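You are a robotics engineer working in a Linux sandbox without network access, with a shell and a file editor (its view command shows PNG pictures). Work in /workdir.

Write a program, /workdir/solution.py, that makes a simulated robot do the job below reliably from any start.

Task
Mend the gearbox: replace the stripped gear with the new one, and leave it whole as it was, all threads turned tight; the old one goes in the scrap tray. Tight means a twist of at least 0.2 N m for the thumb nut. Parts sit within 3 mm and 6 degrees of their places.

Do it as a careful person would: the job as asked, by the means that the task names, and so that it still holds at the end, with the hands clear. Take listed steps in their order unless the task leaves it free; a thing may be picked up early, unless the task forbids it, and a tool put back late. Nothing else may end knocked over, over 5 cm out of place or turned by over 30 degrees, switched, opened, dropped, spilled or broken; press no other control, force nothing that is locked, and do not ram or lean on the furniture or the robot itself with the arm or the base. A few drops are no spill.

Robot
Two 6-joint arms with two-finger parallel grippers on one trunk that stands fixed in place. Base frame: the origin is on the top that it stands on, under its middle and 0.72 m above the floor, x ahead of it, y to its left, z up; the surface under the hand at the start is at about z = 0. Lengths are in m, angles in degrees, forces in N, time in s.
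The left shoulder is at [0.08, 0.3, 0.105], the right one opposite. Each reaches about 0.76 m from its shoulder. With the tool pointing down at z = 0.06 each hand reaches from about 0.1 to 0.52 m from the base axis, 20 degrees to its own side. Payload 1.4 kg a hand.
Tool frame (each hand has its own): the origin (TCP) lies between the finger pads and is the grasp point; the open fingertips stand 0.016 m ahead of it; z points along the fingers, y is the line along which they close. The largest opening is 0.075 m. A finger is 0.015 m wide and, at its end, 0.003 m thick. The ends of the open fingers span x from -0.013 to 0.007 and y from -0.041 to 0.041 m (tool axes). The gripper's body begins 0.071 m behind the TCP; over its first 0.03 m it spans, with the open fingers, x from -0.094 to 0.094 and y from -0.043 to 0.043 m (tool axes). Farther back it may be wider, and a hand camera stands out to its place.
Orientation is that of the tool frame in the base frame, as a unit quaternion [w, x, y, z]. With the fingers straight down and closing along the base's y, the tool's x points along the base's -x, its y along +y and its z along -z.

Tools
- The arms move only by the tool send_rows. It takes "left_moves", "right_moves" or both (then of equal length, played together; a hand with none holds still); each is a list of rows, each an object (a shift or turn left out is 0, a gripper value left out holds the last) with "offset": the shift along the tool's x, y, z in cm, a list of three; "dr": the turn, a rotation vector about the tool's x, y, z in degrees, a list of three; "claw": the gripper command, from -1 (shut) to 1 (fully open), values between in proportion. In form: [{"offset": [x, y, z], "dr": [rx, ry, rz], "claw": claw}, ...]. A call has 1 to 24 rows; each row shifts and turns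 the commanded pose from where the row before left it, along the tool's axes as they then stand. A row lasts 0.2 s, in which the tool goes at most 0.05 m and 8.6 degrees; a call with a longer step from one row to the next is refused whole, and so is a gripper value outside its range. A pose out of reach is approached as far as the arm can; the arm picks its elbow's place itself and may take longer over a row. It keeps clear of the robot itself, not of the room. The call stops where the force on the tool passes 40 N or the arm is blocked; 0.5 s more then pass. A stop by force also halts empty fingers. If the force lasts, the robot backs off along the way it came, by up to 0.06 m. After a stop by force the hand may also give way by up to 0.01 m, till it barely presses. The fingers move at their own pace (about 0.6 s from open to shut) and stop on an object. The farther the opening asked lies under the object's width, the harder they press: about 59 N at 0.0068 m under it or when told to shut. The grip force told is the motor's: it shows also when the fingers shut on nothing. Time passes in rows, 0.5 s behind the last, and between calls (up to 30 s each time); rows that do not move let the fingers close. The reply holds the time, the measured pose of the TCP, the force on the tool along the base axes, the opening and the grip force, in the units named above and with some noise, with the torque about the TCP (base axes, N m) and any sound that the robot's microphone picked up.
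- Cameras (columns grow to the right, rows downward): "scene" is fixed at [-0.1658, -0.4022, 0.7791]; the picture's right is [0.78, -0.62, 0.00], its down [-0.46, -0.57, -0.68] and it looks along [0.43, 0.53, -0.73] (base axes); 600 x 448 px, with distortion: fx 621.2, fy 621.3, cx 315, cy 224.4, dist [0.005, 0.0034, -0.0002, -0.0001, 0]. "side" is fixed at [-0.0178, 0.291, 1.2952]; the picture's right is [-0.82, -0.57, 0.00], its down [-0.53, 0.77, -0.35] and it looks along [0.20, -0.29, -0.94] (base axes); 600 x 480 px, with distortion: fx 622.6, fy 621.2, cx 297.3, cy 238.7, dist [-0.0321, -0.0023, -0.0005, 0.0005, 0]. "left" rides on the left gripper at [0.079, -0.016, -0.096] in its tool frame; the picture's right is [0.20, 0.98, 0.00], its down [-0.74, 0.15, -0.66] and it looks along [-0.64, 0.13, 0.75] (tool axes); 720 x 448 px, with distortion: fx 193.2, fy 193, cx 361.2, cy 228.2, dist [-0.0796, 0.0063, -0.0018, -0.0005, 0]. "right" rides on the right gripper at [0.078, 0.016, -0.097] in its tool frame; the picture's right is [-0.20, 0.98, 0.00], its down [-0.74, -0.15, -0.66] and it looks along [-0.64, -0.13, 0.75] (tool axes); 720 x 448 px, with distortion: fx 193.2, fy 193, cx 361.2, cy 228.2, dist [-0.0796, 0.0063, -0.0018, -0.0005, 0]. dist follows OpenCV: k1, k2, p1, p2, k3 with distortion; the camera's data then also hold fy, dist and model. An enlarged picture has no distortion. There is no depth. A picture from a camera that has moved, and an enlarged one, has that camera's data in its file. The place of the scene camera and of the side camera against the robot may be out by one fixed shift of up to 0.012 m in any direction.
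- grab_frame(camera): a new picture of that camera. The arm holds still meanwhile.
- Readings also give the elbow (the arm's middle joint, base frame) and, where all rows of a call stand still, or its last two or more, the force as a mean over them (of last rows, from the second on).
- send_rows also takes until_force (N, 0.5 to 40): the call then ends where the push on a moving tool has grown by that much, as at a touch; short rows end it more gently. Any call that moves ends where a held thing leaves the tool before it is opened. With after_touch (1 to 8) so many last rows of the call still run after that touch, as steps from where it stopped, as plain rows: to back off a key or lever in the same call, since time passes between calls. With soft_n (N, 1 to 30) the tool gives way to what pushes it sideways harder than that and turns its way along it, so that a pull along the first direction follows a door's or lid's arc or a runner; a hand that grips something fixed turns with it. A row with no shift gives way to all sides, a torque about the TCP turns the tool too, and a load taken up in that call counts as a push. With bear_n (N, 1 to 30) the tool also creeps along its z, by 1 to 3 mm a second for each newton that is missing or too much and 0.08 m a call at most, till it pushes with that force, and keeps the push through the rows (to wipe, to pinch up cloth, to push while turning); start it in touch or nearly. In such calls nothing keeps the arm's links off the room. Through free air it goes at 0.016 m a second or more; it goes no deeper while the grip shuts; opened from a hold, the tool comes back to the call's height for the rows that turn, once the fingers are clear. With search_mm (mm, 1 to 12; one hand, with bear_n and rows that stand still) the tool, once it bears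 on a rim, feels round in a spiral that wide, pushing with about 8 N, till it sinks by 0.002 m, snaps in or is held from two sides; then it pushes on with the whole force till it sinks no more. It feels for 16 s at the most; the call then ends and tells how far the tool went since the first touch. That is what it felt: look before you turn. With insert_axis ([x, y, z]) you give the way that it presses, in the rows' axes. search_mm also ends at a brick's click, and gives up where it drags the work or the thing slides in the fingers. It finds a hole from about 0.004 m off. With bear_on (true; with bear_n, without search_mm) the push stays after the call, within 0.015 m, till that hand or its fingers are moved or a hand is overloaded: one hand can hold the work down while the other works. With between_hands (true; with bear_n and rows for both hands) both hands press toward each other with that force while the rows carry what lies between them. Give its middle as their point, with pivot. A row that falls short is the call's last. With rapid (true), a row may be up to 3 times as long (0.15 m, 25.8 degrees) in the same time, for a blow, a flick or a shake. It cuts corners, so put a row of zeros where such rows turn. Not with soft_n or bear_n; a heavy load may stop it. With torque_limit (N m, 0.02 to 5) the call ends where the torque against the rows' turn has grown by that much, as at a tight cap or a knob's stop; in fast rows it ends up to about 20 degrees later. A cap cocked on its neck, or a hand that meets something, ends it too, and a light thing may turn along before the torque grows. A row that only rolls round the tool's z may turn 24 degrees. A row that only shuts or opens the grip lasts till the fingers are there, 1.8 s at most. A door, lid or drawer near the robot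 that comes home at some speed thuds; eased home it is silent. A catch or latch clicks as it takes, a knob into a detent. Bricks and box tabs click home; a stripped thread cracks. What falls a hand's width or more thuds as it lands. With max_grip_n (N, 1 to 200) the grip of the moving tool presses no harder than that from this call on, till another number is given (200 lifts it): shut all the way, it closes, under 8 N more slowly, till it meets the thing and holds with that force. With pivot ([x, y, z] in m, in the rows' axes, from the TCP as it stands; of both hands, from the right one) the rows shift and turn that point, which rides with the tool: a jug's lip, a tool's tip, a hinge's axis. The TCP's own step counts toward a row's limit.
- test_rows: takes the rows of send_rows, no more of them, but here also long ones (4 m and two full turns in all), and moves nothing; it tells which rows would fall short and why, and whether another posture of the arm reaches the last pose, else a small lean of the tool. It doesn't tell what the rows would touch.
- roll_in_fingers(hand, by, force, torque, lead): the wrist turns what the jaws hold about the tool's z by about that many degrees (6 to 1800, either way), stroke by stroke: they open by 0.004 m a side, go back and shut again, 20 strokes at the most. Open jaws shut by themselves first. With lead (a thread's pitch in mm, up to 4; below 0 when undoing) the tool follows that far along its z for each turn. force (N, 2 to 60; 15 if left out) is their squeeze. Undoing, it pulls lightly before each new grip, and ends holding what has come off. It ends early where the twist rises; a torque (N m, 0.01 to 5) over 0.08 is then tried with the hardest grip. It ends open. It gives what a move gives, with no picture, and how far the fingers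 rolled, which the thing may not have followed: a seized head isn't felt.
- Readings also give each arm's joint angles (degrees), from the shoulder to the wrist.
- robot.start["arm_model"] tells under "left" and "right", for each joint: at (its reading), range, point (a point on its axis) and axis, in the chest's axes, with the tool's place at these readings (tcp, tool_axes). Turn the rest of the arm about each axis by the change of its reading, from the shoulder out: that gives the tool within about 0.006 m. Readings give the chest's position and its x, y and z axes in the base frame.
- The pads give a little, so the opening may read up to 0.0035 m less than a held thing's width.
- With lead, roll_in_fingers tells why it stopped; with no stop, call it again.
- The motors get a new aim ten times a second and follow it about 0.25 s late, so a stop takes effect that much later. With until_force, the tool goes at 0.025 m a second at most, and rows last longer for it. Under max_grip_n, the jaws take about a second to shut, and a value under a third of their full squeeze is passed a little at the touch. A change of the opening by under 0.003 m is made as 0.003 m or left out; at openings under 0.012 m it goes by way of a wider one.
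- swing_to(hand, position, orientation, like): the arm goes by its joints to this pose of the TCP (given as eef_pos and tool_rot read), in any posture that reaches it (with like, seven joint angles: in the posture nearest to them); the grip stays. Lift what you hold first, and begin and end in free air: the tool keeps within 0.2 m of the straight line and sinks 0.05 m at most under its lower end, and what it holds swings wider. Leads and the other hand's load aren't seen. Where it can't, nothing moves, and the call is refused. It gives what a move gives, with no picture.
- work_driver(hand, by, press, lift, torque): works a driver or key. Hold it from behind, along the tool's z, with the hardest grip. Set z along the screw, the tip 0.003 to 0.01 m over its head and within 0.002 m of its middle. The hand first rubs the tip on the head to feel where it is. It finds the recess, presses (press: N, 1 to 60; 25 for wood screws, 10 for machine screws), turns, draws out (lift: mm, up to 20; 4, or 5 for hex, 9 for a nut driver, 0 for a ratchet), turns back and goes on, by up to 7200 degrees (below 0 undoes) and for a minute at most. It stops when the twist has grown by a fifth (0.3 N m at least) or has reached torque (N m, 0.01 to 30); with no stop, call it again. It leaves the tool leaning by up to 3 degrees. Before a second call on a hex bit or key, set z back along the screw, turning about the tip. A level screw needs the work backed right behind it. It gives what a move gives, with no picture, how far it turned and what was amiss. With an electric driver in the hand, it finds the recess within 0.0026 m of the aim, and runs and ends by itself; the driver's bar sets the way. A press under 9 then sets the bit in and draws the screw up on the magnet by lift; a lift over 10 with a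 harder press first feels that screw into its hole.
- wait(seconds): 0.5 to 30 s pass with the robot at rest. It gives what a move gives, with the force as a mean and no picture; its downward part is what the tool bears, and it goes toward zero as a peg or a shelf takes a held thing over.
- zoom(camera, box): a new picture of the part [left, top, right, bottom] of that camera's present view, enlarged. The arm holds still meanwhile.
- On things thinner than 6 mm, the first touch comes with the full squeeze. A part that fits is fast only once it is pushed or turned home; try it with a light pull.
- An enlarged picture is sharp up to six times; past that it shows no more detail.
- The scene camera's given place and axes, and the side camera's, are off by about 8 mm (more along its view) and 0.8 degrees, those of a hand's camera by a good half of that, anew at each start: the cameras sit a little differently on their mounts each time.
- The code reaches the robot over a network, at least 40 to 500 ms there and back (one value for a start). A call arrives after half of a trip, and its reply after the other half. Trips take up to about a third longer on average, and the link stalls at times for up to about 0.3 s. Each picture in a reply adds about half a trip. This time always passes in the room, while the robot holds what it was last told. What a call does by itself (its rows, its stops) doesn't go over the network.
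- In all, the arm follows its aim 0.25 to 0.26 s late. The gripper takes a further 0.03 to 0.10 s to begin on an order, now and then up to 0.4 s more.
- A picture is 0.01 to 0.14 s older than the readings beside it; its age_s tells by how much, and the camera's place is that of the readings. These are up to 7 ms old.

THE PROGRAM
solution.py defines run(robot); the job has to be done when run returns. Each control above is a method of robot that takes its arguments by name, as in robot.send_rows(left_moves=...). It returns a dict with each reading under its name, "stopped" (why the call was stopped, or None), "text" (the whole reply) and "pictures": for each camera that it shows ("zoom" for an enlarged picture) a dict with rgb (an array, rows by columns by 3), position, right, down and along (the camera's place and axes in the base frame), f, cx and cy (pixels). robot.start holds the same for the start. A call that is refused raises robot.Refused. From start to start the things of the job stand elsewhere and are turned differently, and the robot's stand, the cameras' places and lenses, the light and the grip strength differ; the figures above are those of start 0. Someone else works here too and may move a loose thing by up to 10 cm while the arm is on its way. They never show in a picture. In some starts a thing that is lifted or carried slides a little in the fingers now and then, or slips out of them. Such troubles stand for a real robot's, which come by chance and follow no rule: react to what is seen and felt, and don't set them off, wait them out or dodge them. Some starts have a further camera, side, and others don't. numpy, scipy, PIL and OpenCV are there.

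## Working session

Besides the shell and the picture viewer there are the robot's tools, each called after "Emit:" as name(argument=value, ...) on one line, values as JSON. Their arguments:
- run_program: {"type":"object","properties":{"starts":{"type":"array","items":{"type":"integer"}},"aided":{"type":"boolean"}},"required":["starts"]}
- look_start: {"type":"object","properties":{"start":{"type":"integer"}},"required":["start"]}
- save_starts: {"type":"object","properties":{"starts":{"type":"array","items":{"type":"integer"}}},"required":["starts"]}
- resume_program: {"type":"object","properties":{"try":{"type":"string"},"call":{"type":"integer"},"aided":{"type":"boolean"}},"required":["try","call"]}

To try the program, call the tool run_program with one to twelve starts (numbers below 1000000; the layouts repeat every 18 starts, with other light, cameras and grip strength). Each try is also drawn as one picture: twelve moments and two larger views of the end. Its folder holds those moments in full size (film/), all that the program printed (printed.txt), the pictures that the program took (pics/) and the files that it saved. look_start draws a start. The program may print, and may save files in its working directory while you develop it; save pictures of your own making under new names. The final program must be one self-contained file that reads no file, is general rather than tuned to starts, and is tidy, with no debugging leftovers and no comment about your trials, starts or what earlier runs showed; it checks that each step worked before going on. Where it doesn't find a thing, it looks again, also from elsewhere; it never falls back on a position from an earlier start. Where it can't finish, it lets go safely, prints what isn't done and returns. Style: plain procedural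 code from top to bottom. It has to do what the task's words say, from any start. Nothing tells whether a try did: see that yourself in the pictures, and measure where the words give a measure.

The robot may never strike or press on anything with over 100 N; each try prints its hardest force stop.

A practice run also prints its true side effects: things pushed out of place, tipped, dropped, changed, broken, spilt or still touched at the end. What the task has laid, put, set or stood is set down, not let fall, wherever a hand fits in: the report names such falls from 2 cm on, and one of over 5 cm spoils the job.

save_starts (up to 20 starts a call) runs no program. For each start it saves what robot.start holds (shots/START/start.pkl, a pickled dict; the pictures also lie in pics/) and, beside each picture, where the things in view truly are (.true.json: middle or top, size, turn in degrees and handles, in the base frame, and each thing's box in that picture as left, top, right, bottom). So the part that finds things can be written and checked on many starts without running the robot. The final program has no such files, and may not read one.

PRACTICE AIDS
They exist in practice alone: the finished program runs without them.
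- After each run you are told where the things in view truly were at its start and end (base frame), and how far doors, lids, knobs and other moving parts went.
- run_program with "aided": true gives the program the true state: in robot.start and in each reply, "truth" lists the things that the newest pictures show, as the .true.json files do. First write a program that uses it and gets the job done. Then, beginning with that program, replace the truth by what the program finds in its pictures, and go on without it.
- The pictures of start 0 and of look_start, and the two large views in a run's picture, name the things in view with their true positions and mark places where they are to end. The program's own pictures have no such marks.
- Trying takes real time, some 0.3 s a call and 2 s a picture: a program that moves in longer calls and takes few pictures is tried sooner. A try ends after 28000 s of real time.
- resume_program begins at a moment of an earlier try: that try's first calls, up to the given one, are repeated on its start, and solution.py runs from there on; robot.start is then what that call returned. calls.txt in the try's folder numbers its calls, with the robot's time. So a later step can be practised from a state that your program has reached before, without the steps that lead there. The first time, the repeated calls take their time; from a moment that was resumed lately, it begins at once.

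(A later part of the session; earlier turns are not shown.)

```bash
cd /workdir; cat src/e_arm.py
```

```text
# ---------------------------------------------------------------- what the program knows
# The world is a dict. Its filter holds, for each arm, the lasting and the passing error of the six
# joint readings, and then the gearbox's x, y and yaw.

LASTING = np.array([1.5, 1.5, 2., 2., 2., 2.]) * DEG
PASSING = np.array([.15, .15, .2, .4, .4, .4]) * DEG
FRICTION = np.array([.3, .55, .55, .38, .45, .48]) * DEG
STIFFNESS = np.array([80., 80, 80, 10, 10, 10])


class Unfinished(Exception):
    """The job cannot be carried on."""


class Setback(Exception):
    """A step has failed, and may be tried anew."""


def read_pose(reply, hand):
    w, x, y, z = reply[hand + '_tool_rot']
    return pose(Rotation.from_quat([x, y, z, w]).as_matrix(), reply[hand + '_eef_pos'])


def new_world(robot):
    world = {'robot': robot, 'arms': {}, 'parts': {}, 'state': np.zeros(27), 'heard': '',
             'gearbox': 'lost', 'tray': None, 'leaflet': None, 'free': None, 'kept for cover': None,
             'doubt': np.diag(np.r_[LASTING, PASSING, LASTING, PASSING, .05, .05, .3] ** 2)}
    for name in KINDS:
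        world['parts'][name] = {'where': 'lost' if name == 'new gear' else 'box', 'rise': 0., 'spin': 0.,
                                'T': shift(.25), 'home': False}
    chest = np.array(robot.start['chest position'])
    for index, hand in enumerate(HANDS):
        model = robot.start['arm_model'][hand]
        axis = np.array(model['axis'])[JOINTS]
        tool = Rotation.from_matrix(np.array(model['tool_axes']).T).as_matrix()
        pic = robot.start['pictures'][hand]
        world['arms'][hand] = {
            'hand': hand, 'slot': 12 * index, 'side': 1 - 2 * index,
            'at': np.radians(model['at'])[JOINTS], 'range': np.radians(model['range'])[JOINTS],
            'point': np.array(model['point'])[JOINTS] + chest, 'tool': pose(tool, model['tcp'] + chest),
            'axis': axis / np.linalg.norm(axis, axis=1, keepdims=True),
            'mount': inv(read_pose(robot.start, hand)) @ camera_pose(pic), 'lens': pic,
            'offset': np.zeros(6), 'bias': np.zeros(6), 'lead': np.zeros(6), 'holds': None, 'synced': False,
            'barred': []}
    take_readings(world, robot.start)
    for arm in world['arms'].values():
        arm['sent'] = arm['q'].copy()
    return world


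def take_readings(world, reply):
    for hand, arm in world['arms'].items():
        q = np.radians(reply[hand + '_joint angles'])[JOINTS]
        T, J = forward(arm, q[None])
        weight = 1 / np.array([1e-4] * 3 + [1.5e-3] * 3)
        A, error = J[0] * weight[:, None], pose_errors(read_pose(reply, hand)[None], T)[0] * weight
        arm['q'] = q + np.linalg.solve(A.T @ A + np.eye(6) / 6e-4 ** 2, A.T @ error)
        arm['opening'] = reply[hand + '_opening']
        arm['force'], arm['torque'] = np.array(reply[hand + '_contact_force']), np.array(reply[hand + '_torque'])


def tool_pose(arm):
    """Where the tool truly is."""
    return tool_at(arm, arm['q'] + arm['offset'])


def aim_of(arm):
    """Where the tool would truly be if the joints had no friction."""
    return tool_at(arm, arm['sent'] + arm['bias'] + arm['offset'])


def box_pose(world):
    return shift(*world['state'][24:26], 0, world['state'][26])


def set_state(world, state, doubt):
    world['state'], world['doubt'] = state, doubt
    for arm in world['arms'].values():
        arm['offset'] = state[arm['slot']:arm['slot'] + 6] + state[arm['slot'] + 6:arm['slot'] + 12]


def let_drift(world, arm, travel):
    """The errors of the readings change as the joints travel."""
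    keep, noise = np.ones(27), np.zeros(27)
    slot = arm['slot']
    keep[slot + 6:slot + 12] = np.exp(-(travel + .1 * travel.max()) / (6 * DEG))
    noise[slot + 6:slot + 12] = PASSING ** 2 * (1 - keep[slot + 6:slot + 12] ** 2)
    noise[slot:slot + 6] = (.2 * DEG) ** 2 * travel
    set_state(world, world['state'] * keep, world['doubt'] * np.outer(keep, keep) + np.diag(noise))


def box_may_have_moved(world, distance):
    world['doubt'][24:, 24:] += np.diag([distance, distance, 8 * distance]) ** 2


def learn_from_box(world, arm, q, fit):
    """Updates the filter with the gearbox's pose as the arm's camera saw it from joint readings q."""
    def expected(state):
        slot = arm['slot']
        camera = tool_at(arm, q + state[slot:slot + 6] + state[slot + 6:slot + 12]) @ arm['mount']
        return untwist(inv(fit['T']) @ inv(camera) @ shift(*state[24:26], 0, state[26]))

    noise = np.linalg.inv(fit['info'] + np.eye(6)) * 2 + np.diag([1e-4] * 3 + [1e-3] * 3) ** 2
    start, state = world['state'], world['state']
    for _ in range(2):
        error = expected(state)
        H = np.stack([(expected(state + v) - error) / 1e-5 for v in np.eye(27) * 1e-5], 1)
        surprise = -error - H @ (start - state)
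        if surprise @ np.linalg.solve(H @ world['doubt'] @ H.T + noise, surprise) > 40:
            box_may_have_moved(world, np.linalg.norm(surprise[:3]) + .1 * abs(surprise[5]))
        gain = world['doubt'] @ H.T @ np.linalg.inv(H @ world['doubt'] @ H.T + noise)
        state = start + gain @ surprise
    doubt = world['doubt'] - gain @ H @ world['doubt']
    set_state(world, state, (doubt + doubt.T) / 2)


# ---------------------------------------------------------------- moving

def call(world, name, **arguments):
    reply = getattr(world['robot'], name)(**arguments)
    take_readings(world, reply)
    world['heard'] += str(reply.get('heard') or '')
    for arm in world['arms'].values():
        held = arm['holds']
        if held and (arm['opening'] < KINDS[held]['width'] - .008 or 'left the tool' in str(reply['stopped'])):
            lost_aim(arm)
            drop_from_hand(world, arm)
    return reply


def drop_from_hand(world, arm):
    name, arm['holds'] = arm['holds'], None
    part = world['parts'][name]
    part['where'], part['T'] = 'lost', tool_pose(arm) @ part['in hand']
    raise Setback('the %s has left the fingers' % name)


def lost_aim(arm):
    arm['sent'], arm['lead'], arm['synced'] = arm['q'].copy(), np.zeros(6), False


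def sync(world, arm):
    """Rows only add to the commanded pose; this states it outright where it may have drifted."""
    if arm['synced']:
        return
    arm['sent'], arm['lead'] = np.clip(arm['sent'], *(arm['range'] + [DEG / 2, -DEG / 2]).T), np.zeros(6)
    T = tool_at(arm, arm['sent'])
    x, y, z, w = Rotation.from_matrix(T[:3, :3]).as_quat().tolist()
    try:
        call(world, 'swing_to', hand=arm['hand'], position=T[:3, 3].tolist(), orientation=[w, x, y, z],
             like=np.degrees(np.insert(arm['sent'], 2, 0)).tolist())
    except world['robot'].Refused:
        return
    arm['synced'] = True


def play(world, arm, route, claw=None, lead=True, **options):
    """Sends a route of joint commands as rows; tells whether it was stopped on the way.

    With lead, each joint's command runs ahead by what its friction takes."""
    route = np.vstack([arm['sent'], route])
    steps = np.diff(route, axis=0)
    most = np.array([.04, 7.6 * DEG]) * (3 if options.get('rapid') else 1)
    ahead = arm['lead']
    fine = [route[0] + ahead]
    for q, step in zip(route, steps):
        ahead = np.clip(ahead + 3 * step, -FRICTION, FRICTION) * lead
        start, end = fine[-1], np.clip(q + step + ahead, *(arm['range'] + [DEG / 4, -DEG / 4]).T)
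        move = untwist(inv(tool_at(arm, start)) @ tool_at(arm, end))
        count = 1 + int(max(np.linalg.norm(move.reshape(2, 3), axis=1) / most) / 1.1)
        fine += [start + (end - start) * (k + 1) / count for k in range(count)]
    poses = forward(arm, np.array(fine))[0]
    moves = [untwist(inv(a) @ b) for a, b in zip(poses, poses[1:])]
    rows = [{'offset': (100 * move[:3]).round(5).tolist(), 'dr': (move[3:] / DEG).round(5).tolist()} for move in moves]
    if claw is not None:
        rows[0]['claw'] = claw
    let_drift(world, arm, np.maximum(np.ptp(route, axis=0) - 2 * DEG, np.abs(steps.sum(0))))
    for first in range(0, len(rows), 24):
        reply = call(world, 'send_rows', **{arm['hand'] + '_moves': rows[first:first + 24]}, **options)
        if 'would meet' in reply['text']:
            lost_aim(arm)
            arm['barred'].append(poses[-1])
            raise Setback('the robot itself is in the way of the %s hand' % arm['hand'])
        if reply['stopped']:
            lost_aim(arm)
            return True
    arm['sent'], arm['lead'] = route[-1], fine[-1] - route[-1]
    return False


def commands_for(arm, q):
    return np.clip(q - arm['offset'] - arm['bias'], arm['range'][:, 0] + DEG / 2, arm['range'][:, 1] - DEG / 2)


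def on_the_way(arm, q0, q1, start, goal, share):
    """True joint angles along a straight line, which bends round the arm's own foot."""
    between = q0 + (q1 - q0) * share
    poses = forward(arm, between)[0]
    poses[:, :3, 3] = start[:3, 3] + (goal[:3, 3] - start[:3, 3]) * share
    away = poses[:-1, :2, 3] - arm['point'][0, :2]
    poses[:-1, :2, 3] += away * np.maximum(0, .13 / np.linalg.norm(away, axis=1, keepdims=True) - 1)
    return inverse(arm, poses, between, DEG / 2)[0]


def route_through(arm, goals, pace):
    """Joint commands for straight lines through true tool poses, at pace m/s."""
    q, start, route = arm['sent'] + arm['bias'] + arm['offset'], aim_of(arm), []
    for goal in goals:
        end = inverse(arm, [goal], margin=DEG / 2)[0][0]
        length = np.linalg.norm(goal[:3, 3] - start[:3, 3])
        count = 1 + int(max(length / (.2 * pace), np.abs(end - q).max() / (7 * DEG)))
        share = np.arange(1, count + 1)[:, None] / count
        route.append(commands_for(arm, on_the_way(arm, q, end, start, goal, share)))
        q, start = end, goal
    return np.vstack(route)


def glide(world, arm, *goals, pace=.15, claw=None, **options):
    sync(world, arm)
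    return play(world, arm, route_through(arm, goals, pace), claw, **options)


def go(world, arm, *goals, pace=.15, claw=None):
    """A glide through free air."""
    if glide(world, arm, *goals, pace=pace, claw=claw):
        raise Setback('the %s hand has met something' % arm['hand'])
    arm['bias'] += .25 * np.clip(arm['q'] - arm['sent'] - arm['bias'], -.6 * DEG, .6 * DEG)


def quiver(size, count):
    """A fading tremor of the joints, which works their friction off."""
    return size * np.array([(1 - k / count) * (-1) ** k for k in range(count + 1)])[:, None] * [.7, 1, -1, 1, 1, 1]


def settle(world, arm, goal, size=1.5 * DEG, count=14):
    sync(world, arm)
    route = route_through(arm, [goal], .1)
    if play(world, arm, np.vstack([route, route[-1] + quiver(size, count)]), lead=False):
        raise Setback('the %s hand has met something' % arm['hand'])
    arm['bias'] += .6 * np.clip(arm['q'] - arm['sent'] - arm['bias'], -DEG, DEG)


def pushing(arm, goals, force):
    """Joint commands that push down with this force when the tool is held at these poses."""
    q = inverse(arm, goals, arm['q'] + arm['offset'], DEG / 2)[0]
    return commands_for(arm, q - np.reshape(force, (-1, 1)) * forward(arm, q)[1][:, 2] / STIFFNESS)


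def claw_for(opening):
    return float(np.clip(2 * opening / .075 - 1, -1, 1))


def set_jaws(world, arm, opening, **options):
    call(world, 'send_rows', **{arm['hand'] + '_moves': [{'claw': claw_for(opening)}]}, **options)


# ---------------------------------------------------------------- looking with a hand camera

def zoom_on(world, arm, points):
    """An enlarged picture of points that are given in the tool's frame."""
    lens = arm['lens']
    height, width = lens['rgb'].shape[:2]
    pixels = np.clip(project(lens, apply(inv(arm['mount']), points)), [110, 4], [width - 110, height - 4])
    low, high = pixels.min(0), pixels.max(0)
    size = np.array([1, height / width]) * np.clip(max((high - low) * [1, width / height]) + 16, width / 6, width)
    corner = np.clip((low + high - size) / 2, 0, [width, height] - size)
    box = np.r_[corner, corner + size].round().astype(int).tolist()
    pic = world['robot'].zoom(camera=arm['hand'], box=box)['pictures']['zoom']
    pic['q'] = arm['q'].copy()
    return pic


def hand_body(arm):
    return hand_shape(arm['opening'], 1.2), inv(arm['mount'])


def locate_camera(world, arm):
    """Finds the camera's true place in the tool's frame from the fingers at two openings."""
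    given = inv(arm['mount'])
    for _ in range(3):
        information, pull = np.diag(1 / np.array([.004] * 3 + [.005] * 3) ** 2), np.zeros(6)
        fits = []
        for opening in (.075, .03):
            set_jaws(world, arm, opening)
            shape = finger_shape(arm['opening'])
            pic = zoom_on(world, arm, edges_of(shape, None)[0])
            guesses = [fit['T'] for fit in fits] + [raised(given, depth) for depth in (0, -.006, .006)]
            fits.append(find_shape(pic, shape, guesses, [], [.006] * 3 + [.006] * 3, .012))
            information = information + fits[-1]['info']
            pull = pull + fits[-1]['info'] @ untwist(inv(given) @ fits[-1]['T'])
        if min(fit['share'] for fit in fits) > .55:
            arm['mount'] = inv(given @ twist(np.linalg.solve(information, pull)))
            return
        glide(world, arm, shift(-.02, 0, .01) @ aim_of(arm) @ shift(yaw=-.3 * arm['side']))
    raise Unfinished('the %s camera does not show its fingers' % arm['hand'])


def box_shape(world, skip=()):
    shape = list(BASE)
    for name, part in world['parts'].items():
        if part['where'] == 'box' and name not in skip:
            shape += seated(KINDS[name]['body'], raised(KINDS[name]['seat'], part['rise']))
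    return shape


def seat_pose(world, name):
    return box_pose(world) @ KINDS[name]['seat'] @ shift(yaw=world['parts'][name]['spin'])


def part_pose(world, name):
    part = world['parts'][name]
    return raised(seat_pose(world, name), part['rise']) if part['where'] == 'box' else part['T']


def bodies_around(world, arm, skip=()):
    """What may hide things from the arm's camera."""
    to_camera = inv(tool_pose(arm) @ arm['mount'])
    bodies = [hand_body(arm)]
    if 'gearbox' not in skip and world['gearbox'] == 'found':
        bodies.append((box_shape(world, skip), to_camera @ box_pose(world)))
    for name, part in world['parts'].items():
        if name not in skip and part['where'] == 'table':
            bodies.append((KINDS[name]['body'], to_camera @ part['T']))
        elif name not in skip and name == arm['holds']:
            bodies.append((KINDS[name]['body'], inv(arm['mount']) @ part['in hand']))
    return bodies


def look_at_box(world, arm, without=(), widen=True, guess=None):
    """Refines where the gearbox is against the hand; tells whether it is seen there."""
    shape, box = box_shape(world, without), box_pose(world) if guess is None else guess
    pic = zoom_on(world, arm, apply(inv(tool_pose(arm)) @ box, skin_of(shape)))
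    expected = inv(tool_pose(arm) @ arm['mount']) @ box
    others = bodies_around(world, arm, ['gearbox'])
    others += [(KINDS[name]['body'], expected @ raised(KINDS[name]['seat'], world['parts'][name]['rise']))
               for name in without]
    span = .008 if widen else .003
    fit = find_shape(pic, shape, [expected], others, [span] * 3 + [4 * span] * 3, span)
    trusted = fit['share'] > .45 and guess is None
    for attempt in range(3 * widen):
        if fit['share'] > .62:
            break
        around = fit['T'] if attempt else expected
        guesses = [shift(*around[:3, 3] * farther) @ around @ shift(yaw=angle * DEG)
                   for farther, angle in ((0, -6), (0, 6), (-.04, 0), (.04, 0), (-.08, 0), (.08, 0))]
        other = find_shape(pic, shape, guesses, others, [.02] * 3 + [.1] * 3, .03)
        if other['good'] > 1.05 * fit['good']:
            fit, trusted = other, False
        elif attempt or trusted:
            break
    if not (trusted or fit['share'] > .53) or fit['good'] < 80:
        return False
    learn_from_box(world, arm, arm['q'], fit)
    return True


def check_box(world, arm):
    if not look_at_box(world, arm):
        world['gearbox'] = 'lost'
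        raise Setback('the gearbox is not where it was')


def fit_part(pic, name, guess, others, spread, span):
    """Fits a part, trying the turns at which its teeth, lobes or flats may stand."""
    kind = KINDS[name]
    turns = [0, -.25, .25, .5] if kind['detail'] else [0]
    guesses = [guess @ shift(yaw=k * kind['period']) for k in turns]
    return find_shape(pic, kind['body'] + kind['detail'], guesses, others, spread, span)


def look_in_hand(world, arm):
    """Refines how the held part sits in the fingers; tells whether it is seen there."""
    name = arm['holds']
    part, kind = world['parts'][name], KINDS[name]
    skin = skin_of(kind['body'])
    pic = zoom_on(world, arm, apply(part['in hand'], skin))
    guess = inv(arm['mount']) @ part['in hand']
    fit = fit_part(pic, name, guess, [hand_body(arm)], [.002] * 3 + [2 * DEG] * 2 + [.3], .003)
    if fit['share'] < .6:
        slid = [inv(arm['mount']) @ twist([0, 0, z, 0, angle * DEG, 0]) @ part['in hand']
                for z in (0, .004) for angle in (0, -8, 8)]
        fits = [fit_part(pic, name, T, [hand_body(arm)], [.004] * 3 + [6 * DEG] * 2 + [.3], .008) for T in slid]
        fit = max(fits + [dict(fit, score=fit['score'] + .05)], key=lambda fit: fit['score'])
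    if fit['share'] < .4:
        return False
    part['in hand'] = arm['mount'] @ fit['T']
    return True


def look_at_part(world, arm, name, span=.018, least=.45):
    """Refines where a part stands on the table; tells whether it is seen there."""
    part, kind = world['parts'][name], KINDS[name]
    camera = tool_pose(arm) @ arm['mount']
    skin = skin_of(kind['body'])
    pic = zoom_on(world, arm, apply(inv(tool_pose(arm)) @ part['T'], skin + span * np.sign(skin) * [1, 1, 0]))
    spread = [span, span, .003, DEG, DEG, .3 if name != 'cover' else .05]
    fit = fit_part(pic, name, inv(camera) @ part['T'], bodies_around(world, arm, [name]), spread, span)
    if fit['share'] < least:
        return False
    T = camera @ fit['T']
    part['T'] = shift(*T[:3, 3], yaw_of(T))
    return True


def look_at_seat(world, arm, name, rises=(0, -.003, .003, .007)):
    """Measures how high a part stands over its seat; tells whether it is seen there."""
    part, kind = world['parts'][name], KINDS[name]
    if not look_at_box(world, arm, [name], name != 'cover') and name != 'cover':
        return False
    seat = seat_pose(world, name)
    skin = skin_of(kind['body'])
    skin = skin + .004 * np.sign(skin) + [0, 0, part['rise']]
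    pic = zoom_on(world, arm, apply(inv(tool_pose(arm)) @ seat, np.vstack([skin, skin + [0, 0, max(rises)]])))
    seat = inv(tool_pose(arm) @ arm['mount']) @ seat
    others = bodies_around(world, arm, [name])
    spread = [.0005, .0005, .004, DEG / 2, DEG / 2, .3 if kind['detail'] else .01]
    fits = [fit_part(pic, name, seat @ shift(z=part['rise'] + z), others, spread, .001) for z in rises]
    fit = max(fits, key=lambda fit: fit['score'])
    if fit['share'] < .45:
        return False
    part['rise'] = (inv(seat) @ fit['T'])[2, 3]
    say('rise', name, part['rise'] * 1000, fit['share'])
    return True


def shaft_turn(world, arm):
    """The turn at which the output shaft's flats stand, if they are seen."""
    shaft = box_pose(world) @ shift(X_RED * MM)
    pic = zoom_on(world, arm, apply(inv(tool_pose(arm)) @ shaft, np.vstack([circle(.015, .07), circle(.015, .1)])))
    guess = inv(tool_pose(arm) @ arm['mount']) @ shaft
    fit = find_shape(pic, SHAFT_HEX + [drum(5.4, 75, 92)], [guess @ shift(yaw=k * 10 * DEG) for k in range(6)],
                     bodies_around(world, arm, ['gearbox']), [.001] * 3 + [.002] * 2 + [.3], .001)
    return yaw_of(inv(guess) @ fit['T']) if fit['share'] > .4 else None
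```

```bash
cd /workdir; cat src/f_plan.py src/fa_find.py
```

```text
# ---------------------------------------------------------------- planning

FIXTURES = np.vstack([circle(r * MM, z, x) + [0, y, 0]
                      for x, y, r, top in ((0, 0, 30, .4), (.06, .3, 80, .12), (.06, -.3, 80, .12))
                      for z in np.arange(0, top + .01, .02)]
                     + [line([[55, -240, z], [55, 240, z]], 15.)['points'] for z in (0, 20, 40, 60)])
HOPELESS = 60


def known_things(world):
    """Points on each thing whose place is known."""
    things = {}
    if world['gearbox'] == 'found':
        things['gearbox'] = apply(box_pose(world), skin_of(BASE))
    for name, part in world['parts'].items():
        if part['where'] == 'table' or part['where'] == 'box' and world['gearbox'] == 'found':
            things[name] = apply(part_pose(world, name), skin_of(KINDS[name]['body']))
    for name, points in (('tray', TRAY), ('leaflet', LEAFLET)):
        if world[name] is not None:
            things[name] = apply(world[name], points)
    return things


def obstacles(world, skip=()):
    return np.vstack([FIXTURES] + [points for name, points in known_things(world).items() if name not in skip])


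def clearance(T, shape, points):
    """How far the shape's solids are at least from the points."""
    local = apply(inv(T), points[np.linalg.norm(points[:, :2] - T[:2, 3], axis=1) < .17])
    return min((local @ feature['planes'][:, :3].T + feature['planes'][:, 3]).max(1).min(initial=.1)
               for feature in shape if 'planes' in feature)


def whole_hand(opening):
    return hand_shape(opening) + [slab(36, 38, -150, -68, 88)]


def grasp_pose(name, yaw, pitch):
    """The tool's pose in the part's frame."""
    height = KINDS[name]['tip'] + .004 + .004 * abs(np.sin(pitch))
    return pointing_down(0, 0, height, yaw, pitch) @ shift(0 if name in NUTS else -.001, 0, -.012)


def is_barred(arm, poses):
    """Which poses are much like one that the arm could not take."""
    barred = np.zeros(len(poses), bool)
    for T in arm['barred']:
        error = pose_errors(poses, T[None])
        barred |= (np.linalg.norm(error[:, :2], axis=1) < .02) & (np.linalg.norm(error[:, 3:], axis=1) < 15 * DEG)
    return barred


def tall_things(points):
    """The points of the leaflet's upper part, which the hand gives a wider berth."""
    return points[(points[:, 2] > .135) & (points[:, 0] > .1)]


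def pose_costs(arm, name, poses, lift, points):
    """The cost of holding the part with the tool at each of these poses, and up to lift above them."""
    cost = 1e3 * is_barred(arm, poses)
    for height in (0, lift):
        q, error = inverse(arm, raised(poses, height), margin=DEG)
        q = q - arm['offset']
        spare = np.minimum(q - arm['range'][:, 0], arm['range'][:, 1] - q).min(1) / DEG
        cost += np.maximum(0, 6 - spare) ** 2 / 8 + 3 * np.linalg.norm(error[:, 3:], axis=1) / DEG
        cost += 1e3 * (np.linalg.norm(error[:, :3], axis=1) > .001) + np.maximum(0, 35 - q[:, 2] / DEG) / 4
    hand = whole_hand(KINDS[name]['width'] + .016)
    for i in np.flatnonzero(cost < HOPELESS):
        gap = clearance(poses[i], hand, points) / MM
        cost[i] += max(0, 8 - gap) ** 2 / 12 + 1e3 * (gap < 0)
        cost[i] += max(0, 25 - clearance(poses[i], hand, tall_things(points)) / MM) ** 2 / 40
    return cost + 5 * np.linalg.norm(poses[:, :2, 3] - arm['point'][0, :2], axis=1)


def in_box(T):
    return T[2, 3] > .01


def end_costs(world, arm, name, T, grasps):
    """The cost of each grasp where the part is taken or put, at T."""
    kind, poses = KINDS[name], T @ np.array(grasps)
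    if np.linalg.norm(T[:2, 3] - arm['point'][0, :2]) > .56:
        return np.full(len(poses), 1e3)
    if not in_box(T):
        return pose_costs(arm, name, poses, .03, obstacles(world, [name]))
    if name in NUTS:
        return np.full(len(poses), 20 / (np.ptp(stroke_of(world, arm, name)) + .01))
    lift = kind['entry'] - kind['seat'][2, 3] + .012
    across = 1.5 * (poses[:, :2, 0] @ box_pose(world)[:2, 0]) ** 2
    return pose_costs(arm, name, poses, lift, obstacles(world, [name])) + across


def over_nut(world, name, yaw, rise=None):
    foot = raised(box_pose(world) @ KINDS[name]['seat'], world['parts'][name]['rise'] if rise is None else rise)
    return pointing_down(*foot[:3, 3], yaw) @ shift(-.001, 0, -KINDS[name]['tip'] - .016)


def stroke_of(world, arm, name):
    """The widest span of tool turns over which the arm can work the nut."""
    away = (box_pose(world) @ KINDS[name]['seat'])[:2, 3] - arm['point'][0, :2]
    yaws = np.arctan2(away[1], away[0]) + np.arange(-130, 131, 4) * DEG
    poses = np.array([over_nut(world, name, yaw, 0.) for yaw in yaws])
    error = inverse(arm, raised(poses, .007), margin=1.5 * DEG)[1]
    hand, points = whole_hand(.036), obstacles(world, [name])
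    tall = tall_things(points)
    fine = (np.linalg.norm(error[:, :3], axis=1) < .0005) & (np.linalg.norm(error[:, 3:], axis=1) < DEG)
    fine &= ~is_barred(arm, poses)
    fine &= np.array([clearance(T, hand, points) > .001 and clearance(T, hand, tall) > .013 for T in poses])
    ends = np.flatnonzero(np.diff(np.r_[0, fine, 0])).reshape(-1, 2)
    return max(((yaws[a], yaws[b - 1]) for a, b in ends), key=np.ptp, default=(0, 0))


def spin_costs(name, goal, spins):
    """The cost of putting the part at goal turned by these spins."""
    kind = KINDS[name]
    if name == 'cover':
        return np.where(np.abs(wrap(spins)) < DEG, 0, 1e3)
    if kind['free'] or not in_box(goal):
        return .3 * np.abs(wrap(spins))
    return np.where(np.abs(wrap(spins, kind['period'])) < DEG, 6. * (np.abs(wrap(spins)) > DEG), 1e3)


def plan_move(world, name, start, goal, hands=HANDS, known=None):
    """The best way to carry a part from start to goal, as (cost, arm, grasp). known keeps the ends' costs."""
    yaws = np.arange(0, 360, 180 if name == 'cover' else 10) * DEG
    known = {} if known is None else known
    best = (np.inf, None, None)
    pitches = [0] if name in NUTS else [0, 6, -6, 12, -12, 20, -20, 28, -28]
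    for along, pitch in itertools.product([0, .035, -.035] if name == 'cover' else [0], pitches):
        grasps = [shift(along) @ grasp_pose(name, yaw, pitch * DEG) for yaw in yaws]
        for hand in hands:
            cost = abs(pitch) / 3 + 200 * abs(along) + spin_costs(name, goal, yaws[None] - yaws[:, None])
            for T, shape in ((start, (-1, 1)), (goal, (1, -1))):
                key = hand, along, pitch, T.tobytes()
                if cost.min() < min(best[0] - 2, HOPELESS) and key not in known:
                    known[key] = end_costs(world, world['arms'][hand], name, T, grasps)
                cost = cost + known.get(key, np.full(1, 1e3)).reshape(shape)
            if cost.min() < best[0]:
                best = (cost.min(), world['arms'][hand], grasps[cost.min(1).argmin()])
    return best


def plan_put(world, arm, goal):
    """The goal, turned as the arm best reaches it with the part as it is held."""
    name = arm['holds']
    spins = np.arange(0, 360, 10) * DEG
    grasps = [shift(yaw=spin) @ inv(world['parts'][name]['in hand']) for spin in spins]
    cost = end_costs(world, arm, name, goal, grasps) + spin_costs(name, goal, spins)
    return goal @ shift(yaw=spins[cost.argmin()])


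def free_spots(world, name, hands):
    """Places on the table where the part could stand, within these arms' reach, the handiest first."""
    kind, start = KINDS[name], part_pose(world, name)
    cells = GRID[::3, ::3].reshape(-1, 2)
    reach = np.array([np.linalg.norm(cells - world['arms'][hand]['point'][0, :2], axis=1) for hand in hands])
    usable = ((reach > .16) & (reach < .46)).all(0) & (cells[:, 0] > .09)
    cells, reach = cells[usable], reach[:, usable].max(0)
    things = known_things(world)
    things['stand'] = FIXTURES
    if world['kept for cover'] is not None and name != 'cover':
        things['kept'] = apply(world['kept for cover'], skin_of(COVER))
    things.pop(name, None)
    wishes = {'leaflet': .1, 'motor': .075, 'gearbox': .05, 'new gear': .045}
    room = cv2.distanceTransform(world['free'].astype(np.uint8), cv2.DIST_L2, 5) * CELL
    trees = {other: cKDTree(points[:, :2]) for other, points in things.items()}
    spots = []
    for yaw in np.arange(0, 360, 15) * DEG if name == 'cover' else [0]:
        spine = np.outer(np.linspace(-.11, .11, 9) if name == 'cover' else [0], [np.cos(yaw), np.sin(yaw)])
        points, radius = cells[:, None] + spine, .028 if name == 'cover' else kind['radius']
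        index = np.round((points - GRID[0, 0]) / CELL).astype(int).clip(0, np.array(room.shape) - 1)
        cost = 1e3 * (room[index[..., 0], index[..., 1]].min(1) < radius + .008)
        cost += 12 * np.linalg.norm(cells - start[:2, 3], axis=1) + 60 * np.maximum(0, reach - .36)
        cost += 60 * np.maximum(0, .2 - reach) + (name == 'cover') * abs(wrap(yaw - yaw_of(start)))
        for other, tree in trees.items():
            gap = tree.query(points)[0].min(1) - radius
            wish = max(wishes.get(other, .035), .085 * (name == 'motor'))
            cost += 1e3 * (gap < .4 * wish) + 12 * np.maximum(0, 1 - gap / wish) ** 2
        spots += [(cost[i], shift(*cells[i], 0, yaw)) for i in np.flatnonzero(cost < 1e3)]
    chosen = []
    for cost, T in sorted(spots, key=lambda spot: spot[0]):
        if all(np.abs(T - other)[:2] @ [.03, .03, 0, 1] @ [1, 1] > .04 for _, other in chosen):
            chosen.append((cost, T))
            if len(chosen) == 8:
                break
    return chosen


def plan_parking(world, name, onward=None, hands=HANDS):
    """The best way to stand a part on the table, as (cost, arm, grasp, spot); onward is where it goes next."""
    start, known, best = part_pose(world, name), {}, (np.inf, None, None, None)
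    for reaching in [[hand] for hand in hands] if onward is None else [HANDS]:
        for cost, spot in free_spots(world, name, reaching):
            if cost < best[0]:
                move, arm, grasp = plan_move(world, name, start, spot, hands if onward is not None else reaching, known)
                cost += move if onward is None else move + plan_move(world, name, spot, onward, HANDS, known)[0]
                best = min(best, (cost, arm, grasp, spot), key=lambda plan: plan[0])
    return best


def way_clearance(world, arm, ends, opening, points):
    """How near the hand, or what it holds, comes to anything between two poses."""
    q = inverse(arm, ends, margin=DEG / 2)[0]
    count = 2 + int(max(np.linalg.norm(ends[1][:3, 3] - ends[0][:3, 3]) / .015, np.ptp(q, axis=0).max() / (8 * DEG)))
    poses = forward(arm, on_the_way(arm, *q, *ends, np.linspace(0, 1, count)[:, None]))[0]
    hand, name = whole_hand(opening), arm['holds']
    gaps = [clearance(T, hand, points) for T in poses]
    if name:
        gaps += [clearance(T @ world['parts'][name]['in hand'], KINDS[name]['body'], points) for T in poses]
    return min(gaps)


def travel(world, arm, goal, opening=None, lowest=0., halt=False):
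    """Up, across and down to the goal, as low as the way is clear; with halt it ends over the goal."""
    arm['synced'] = False
    sync(world, arm)
    start, points = aim_of(arm), obstacles(world)
    tops = np.arange(max(start[2, 3] - .03 * (start[2, 3] > .16), goal[2, 3], lowest), .27, .008)
    best = (-np.inf, None)
    for top in tops if len(tops) else [start[2, 3]]:
        ends = [raised(T, max(0, top - T[2, 3])) for T in (start, goal)]
        gap = way_clearance(world, arm, ends, max(arm['opening'], opening or 0), points)
        best = max(best, (gap - .05 * top, ends), key=lambda way: way[0])
        if gap > .017:
            break
    stops = best[1] + [goal] * (not halt)
    stops = [T for before, T in zip([start] + stops, stops) if np.abs(T - before).max() > .002] or [stops[-1]]
    say('travel', best[0] * 1000, best[1][1][:3, 3] * 1000)
    go(world, arm, *stops, claw=None if opening is None else claw_for(opening))


def rest_pose(arm):
    return pointing_down(.2, .4 * arm['side'], .18, .5 * arm['side'])


def take_turn(world, arm):
    """Gets the other arm out of the way."""
    for other in world['arms'].values():
        if other is not arm and np.linalg.norm(aim_of(other)[:3, 3] - rest_pose(other)[:3, 3]) > .03:
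            travel(world, other, rest_pose(other))


# ---------------------------------------------------------------- searching the table

def take_view(world, arm):
    pic = world['robot'].grab_frame(camera=arm['hand'])['pictures'][arm['hand']]
    hiding = [hand_body(arm)]
    if arm['holds']:
        hiding.append((KINDS[arm['holds']]['body'], inv(arm['mount']) @ world['parts'][arm['holds']]['in hand']))
    return {'pic': pic, 'arm': arm, 'q': arm['q'].copy(), 'hiding': hiding}


def view_pose(view):
    return tool_at(view['arm'], view['q'] + view['arm']['offset']) @ view['arm']['mount']


def look_of(world, name):
    look = list(LOOKS[name])
    for other, part in world['parts'].items():
        if name == 'gearbox' and part['where'] == 'box':
            look += [(colour, .5, points + KINDS[other]['seat'][:3, 3]) for colour, _, points in LOOKS[other][:2]
                     if colour in ('yellow', 'blue') or other == 'spool' and colour == 'grey']
    return look


def search(world, views, name, least):
    """Where a thing may stand, judged by its colours in these views; the likeliest first."""
    things = known_things(world)
    in_gearbox = [other for other in things if other in KINDS and world['parts'][other]['where'] == 'box']
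    skip = [name, 'tray'] + (in_gearbox if name == 'gearbox' else [])
    others = [solid(np.vstack([points, points * [1, 1, 0]]) / MM) for other, points in things.items()
              if other not in skip and other not in in_gearbox]
    others += [solid(things[other] / MM) for other in in_gearbox if other not in skip]
    found = []
    for view in views:
        camera = view_pose(view)
        mask = open_view(view['pic'], view['hiding'] + [(others, inv(camera))])
        scores, yaws = match_look(view['pic'], camera, mask, look_of(world, name), DEG * np.array(YAWS.get(name, [0])))
        for _ in range(3):
            cell = np.unravel_index(scores.argmax(), scores.shape)
            say('  search', name, 'p%d' % view['pic'].get('n', 0), '%.2f' % scores[cell], GRID[cell] * 1000, round(yaws[cell] / DEG)) if scores[cell] > least and _ == 0 or len(views) == 1 and _ == 0 else 0
            if scores[cell] > least:
                distance = np.linalg.norm(GRID[cell] - camera[:2, 3])
                found.append((scores[cell] - .2 * distance, shift(*GRID[cell], 0, yaws[cell])))
            scores[np.linalg.norm(GRID - GRID[cell], axis=2) < .04] = 0
    return [T for _, T in sorted(found, key=lambda item: -item[0])]


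def viewing_pose(arm, point, swivel=0., height=.19):
    """A pose high over the table from which the hand camera sees the point beside the fingers."""
    away = point[:2] - arm['point'][0, :2]
    distance = np.linalg.norm(away)
    reach = np.clip(distance + .02, .17, .27)
    pitch = np.clip(np.arctan2(distance - reach + .08, .29) - 13 * DEG, 0, 35 * DEG)
    place = arm['point'][0, :2] + away * reach / distance
    return pointing_down(*place, height, np.arctan2(away[1], away[0]) + swivel, pitch)


def survey_poses(arm):
    side = arm['side']
    return [pointing_down(.24, .38 * side, .2, .35 * side, .05), pointing_down(.22, .15 * side, .2, -.2 * side),
            pointing_down(.24, .27 * side, .2, -side)]


def nearest_arms(world, point):
    return sorted(world['arms'].values(), key=lambda arm: np.linalg.norm(point[:2] - arm['point'][0, :2]))


def look_around(world, point):
    """Takes each arm in turn to ever new places that show the point, and then the whole table."""
    arms = [arm for arm in world['arms'].values() if arm['holds']] or nearest_arms(world, point)
    tour = [(arm, viewing_pose(arm, point, swivel * DEG)) for arm in arms for swivel in (0, 50, -50)]
    for arm, T in tour + [(arm, T) for arm in arms for T in survey_poses(arm)]:
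        take_turn(world, arm)
        travel(world, arm, T, None if arm['holds'] else .03, .18)
        yield arm


def spot_box(world, arm, view):
    """Tells whether the gearbox is made out in a view that the arm has just taken."""
    for guess in search(world, [view], 'gearbox', .47)[:2]:
        if look_at_box(world, arm, guess=guess):
            world['gearbox'] = 'found'
            return True
    return False


def find_box(world):
    box_may_have_moved(world, .03)
    for arm in look_around(world, box_pose(world)[:3, 3]):
        if spot_box(world, arm, take_view(world, arm)):
            return
    raise Unfinished('the gearbox is not to be found')


def find_tray(world):
    for arm in look_around(world, box_pose(world)[:3, 3] if world['tray'] is None else world['tray'][:3, 3]):
        for world['tray'] in search(world, [take_view(world, arm)], 'tray', .7):
            return
    raise Unfinished('the scrap tray is not to be found')


def find_part(world, name):
    """Looks for a part on its pin, if it was last near it, and on the table."""
    part, kind = world['parts'][name], KINDS[name]
    last = part['T']
    over_pin = np.linalg.norm((inv(seat_pose(world, name)) @ last)[:2, 3]) < .02
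    for arm in look_around(world, last[:3, 3]):
        part['rise'] = 0.
        if over_pin and look_at_seat(world, arm, name, np.arange(0, kind['entry'] - kind['seat'][2, 3], .004)):
            part['where'] = 'box'
            return
        places = search(world, [take_view(world, arm)], name, .6)
        for T in sorted(places, key=lambda T: np.linalg.norm(T[:2, 3] - last[:2, 3]) > .16):
            for flip in (0, np.pi) if name == 'cover' else (yaw_of(last),):
                part['T'] = T @ shift(yaw=flip)
                if look_at_part(world, arm, name, least=.55):
                    part['where'] = 'table'
                    return
    raise Unfinished('the %s is not to be found standing' % name)


def survey(world):
    """Locates the cameras, the gearbox, the tray, the new gear, the leaflet and the free part of the table."""
    arms, views = list(world['arms'].values()), []
    for arm in arms:
        start = aim_of(arm)
        go(world, arm, pointing_down(start[0, 3] - .01, start[1, 3], .175, 0, .2), survey_poses(arm)[0])
        locate_camera(world, arm)
    for arm in arms:
        for T in survey_poses(arm) + [None]:
            go(world, arm, rest_pose(arm) if T is None else T)
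            views += [] if T is None else [take_view(world, arm)]
    for T in search(world, views, 'gearbox', .47)[:1]:
        world['state'][24:] = *T[:2, 3], yaw_of(T)
    for arm in nearest_arms(world, box_pose(world)[:3, 3]):
        take_turn(world, arm)
        for swivel in (0, 35 * DEG, -35 * DEG):
            go(world, arm, viewing_pose(arm, box_pose(world)[:3, 3], swivel))
            views.append(take_view(world, arm))
            if not (swivel and world['gearbox'] == 'found' and look_at_box(world, arm)):
                spot_box(world, arm, views[-1])
    if world['gearbox'] == 'lost':
        find_box(world)
    world['leaflet'] = next(iter(search(world, views, 'leaflet', .6)), None)
    world['tray'] = next(iter(search(world, views, 'tray', .7)), None)
    if world['tray'] is None:
        find_tray(world)
    for T in search(world, views, 'new gear', .7)[:1]:
        world['parts']['new gear'].update(where='table', T=T)
    table = [on_grid(view['pic'], view_pose(view), open_view(view['pic'], view['hiding']), 'table', 0) for view in views]
    free = cv2.medianBlur((np.max(table, axis=0) > .6).astype(np.uint8), 5)
    world['free'] = (free > 0) & (np.abs(GRID[..., 1]) < .52) & (GRID[..., 0] > .05)
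```

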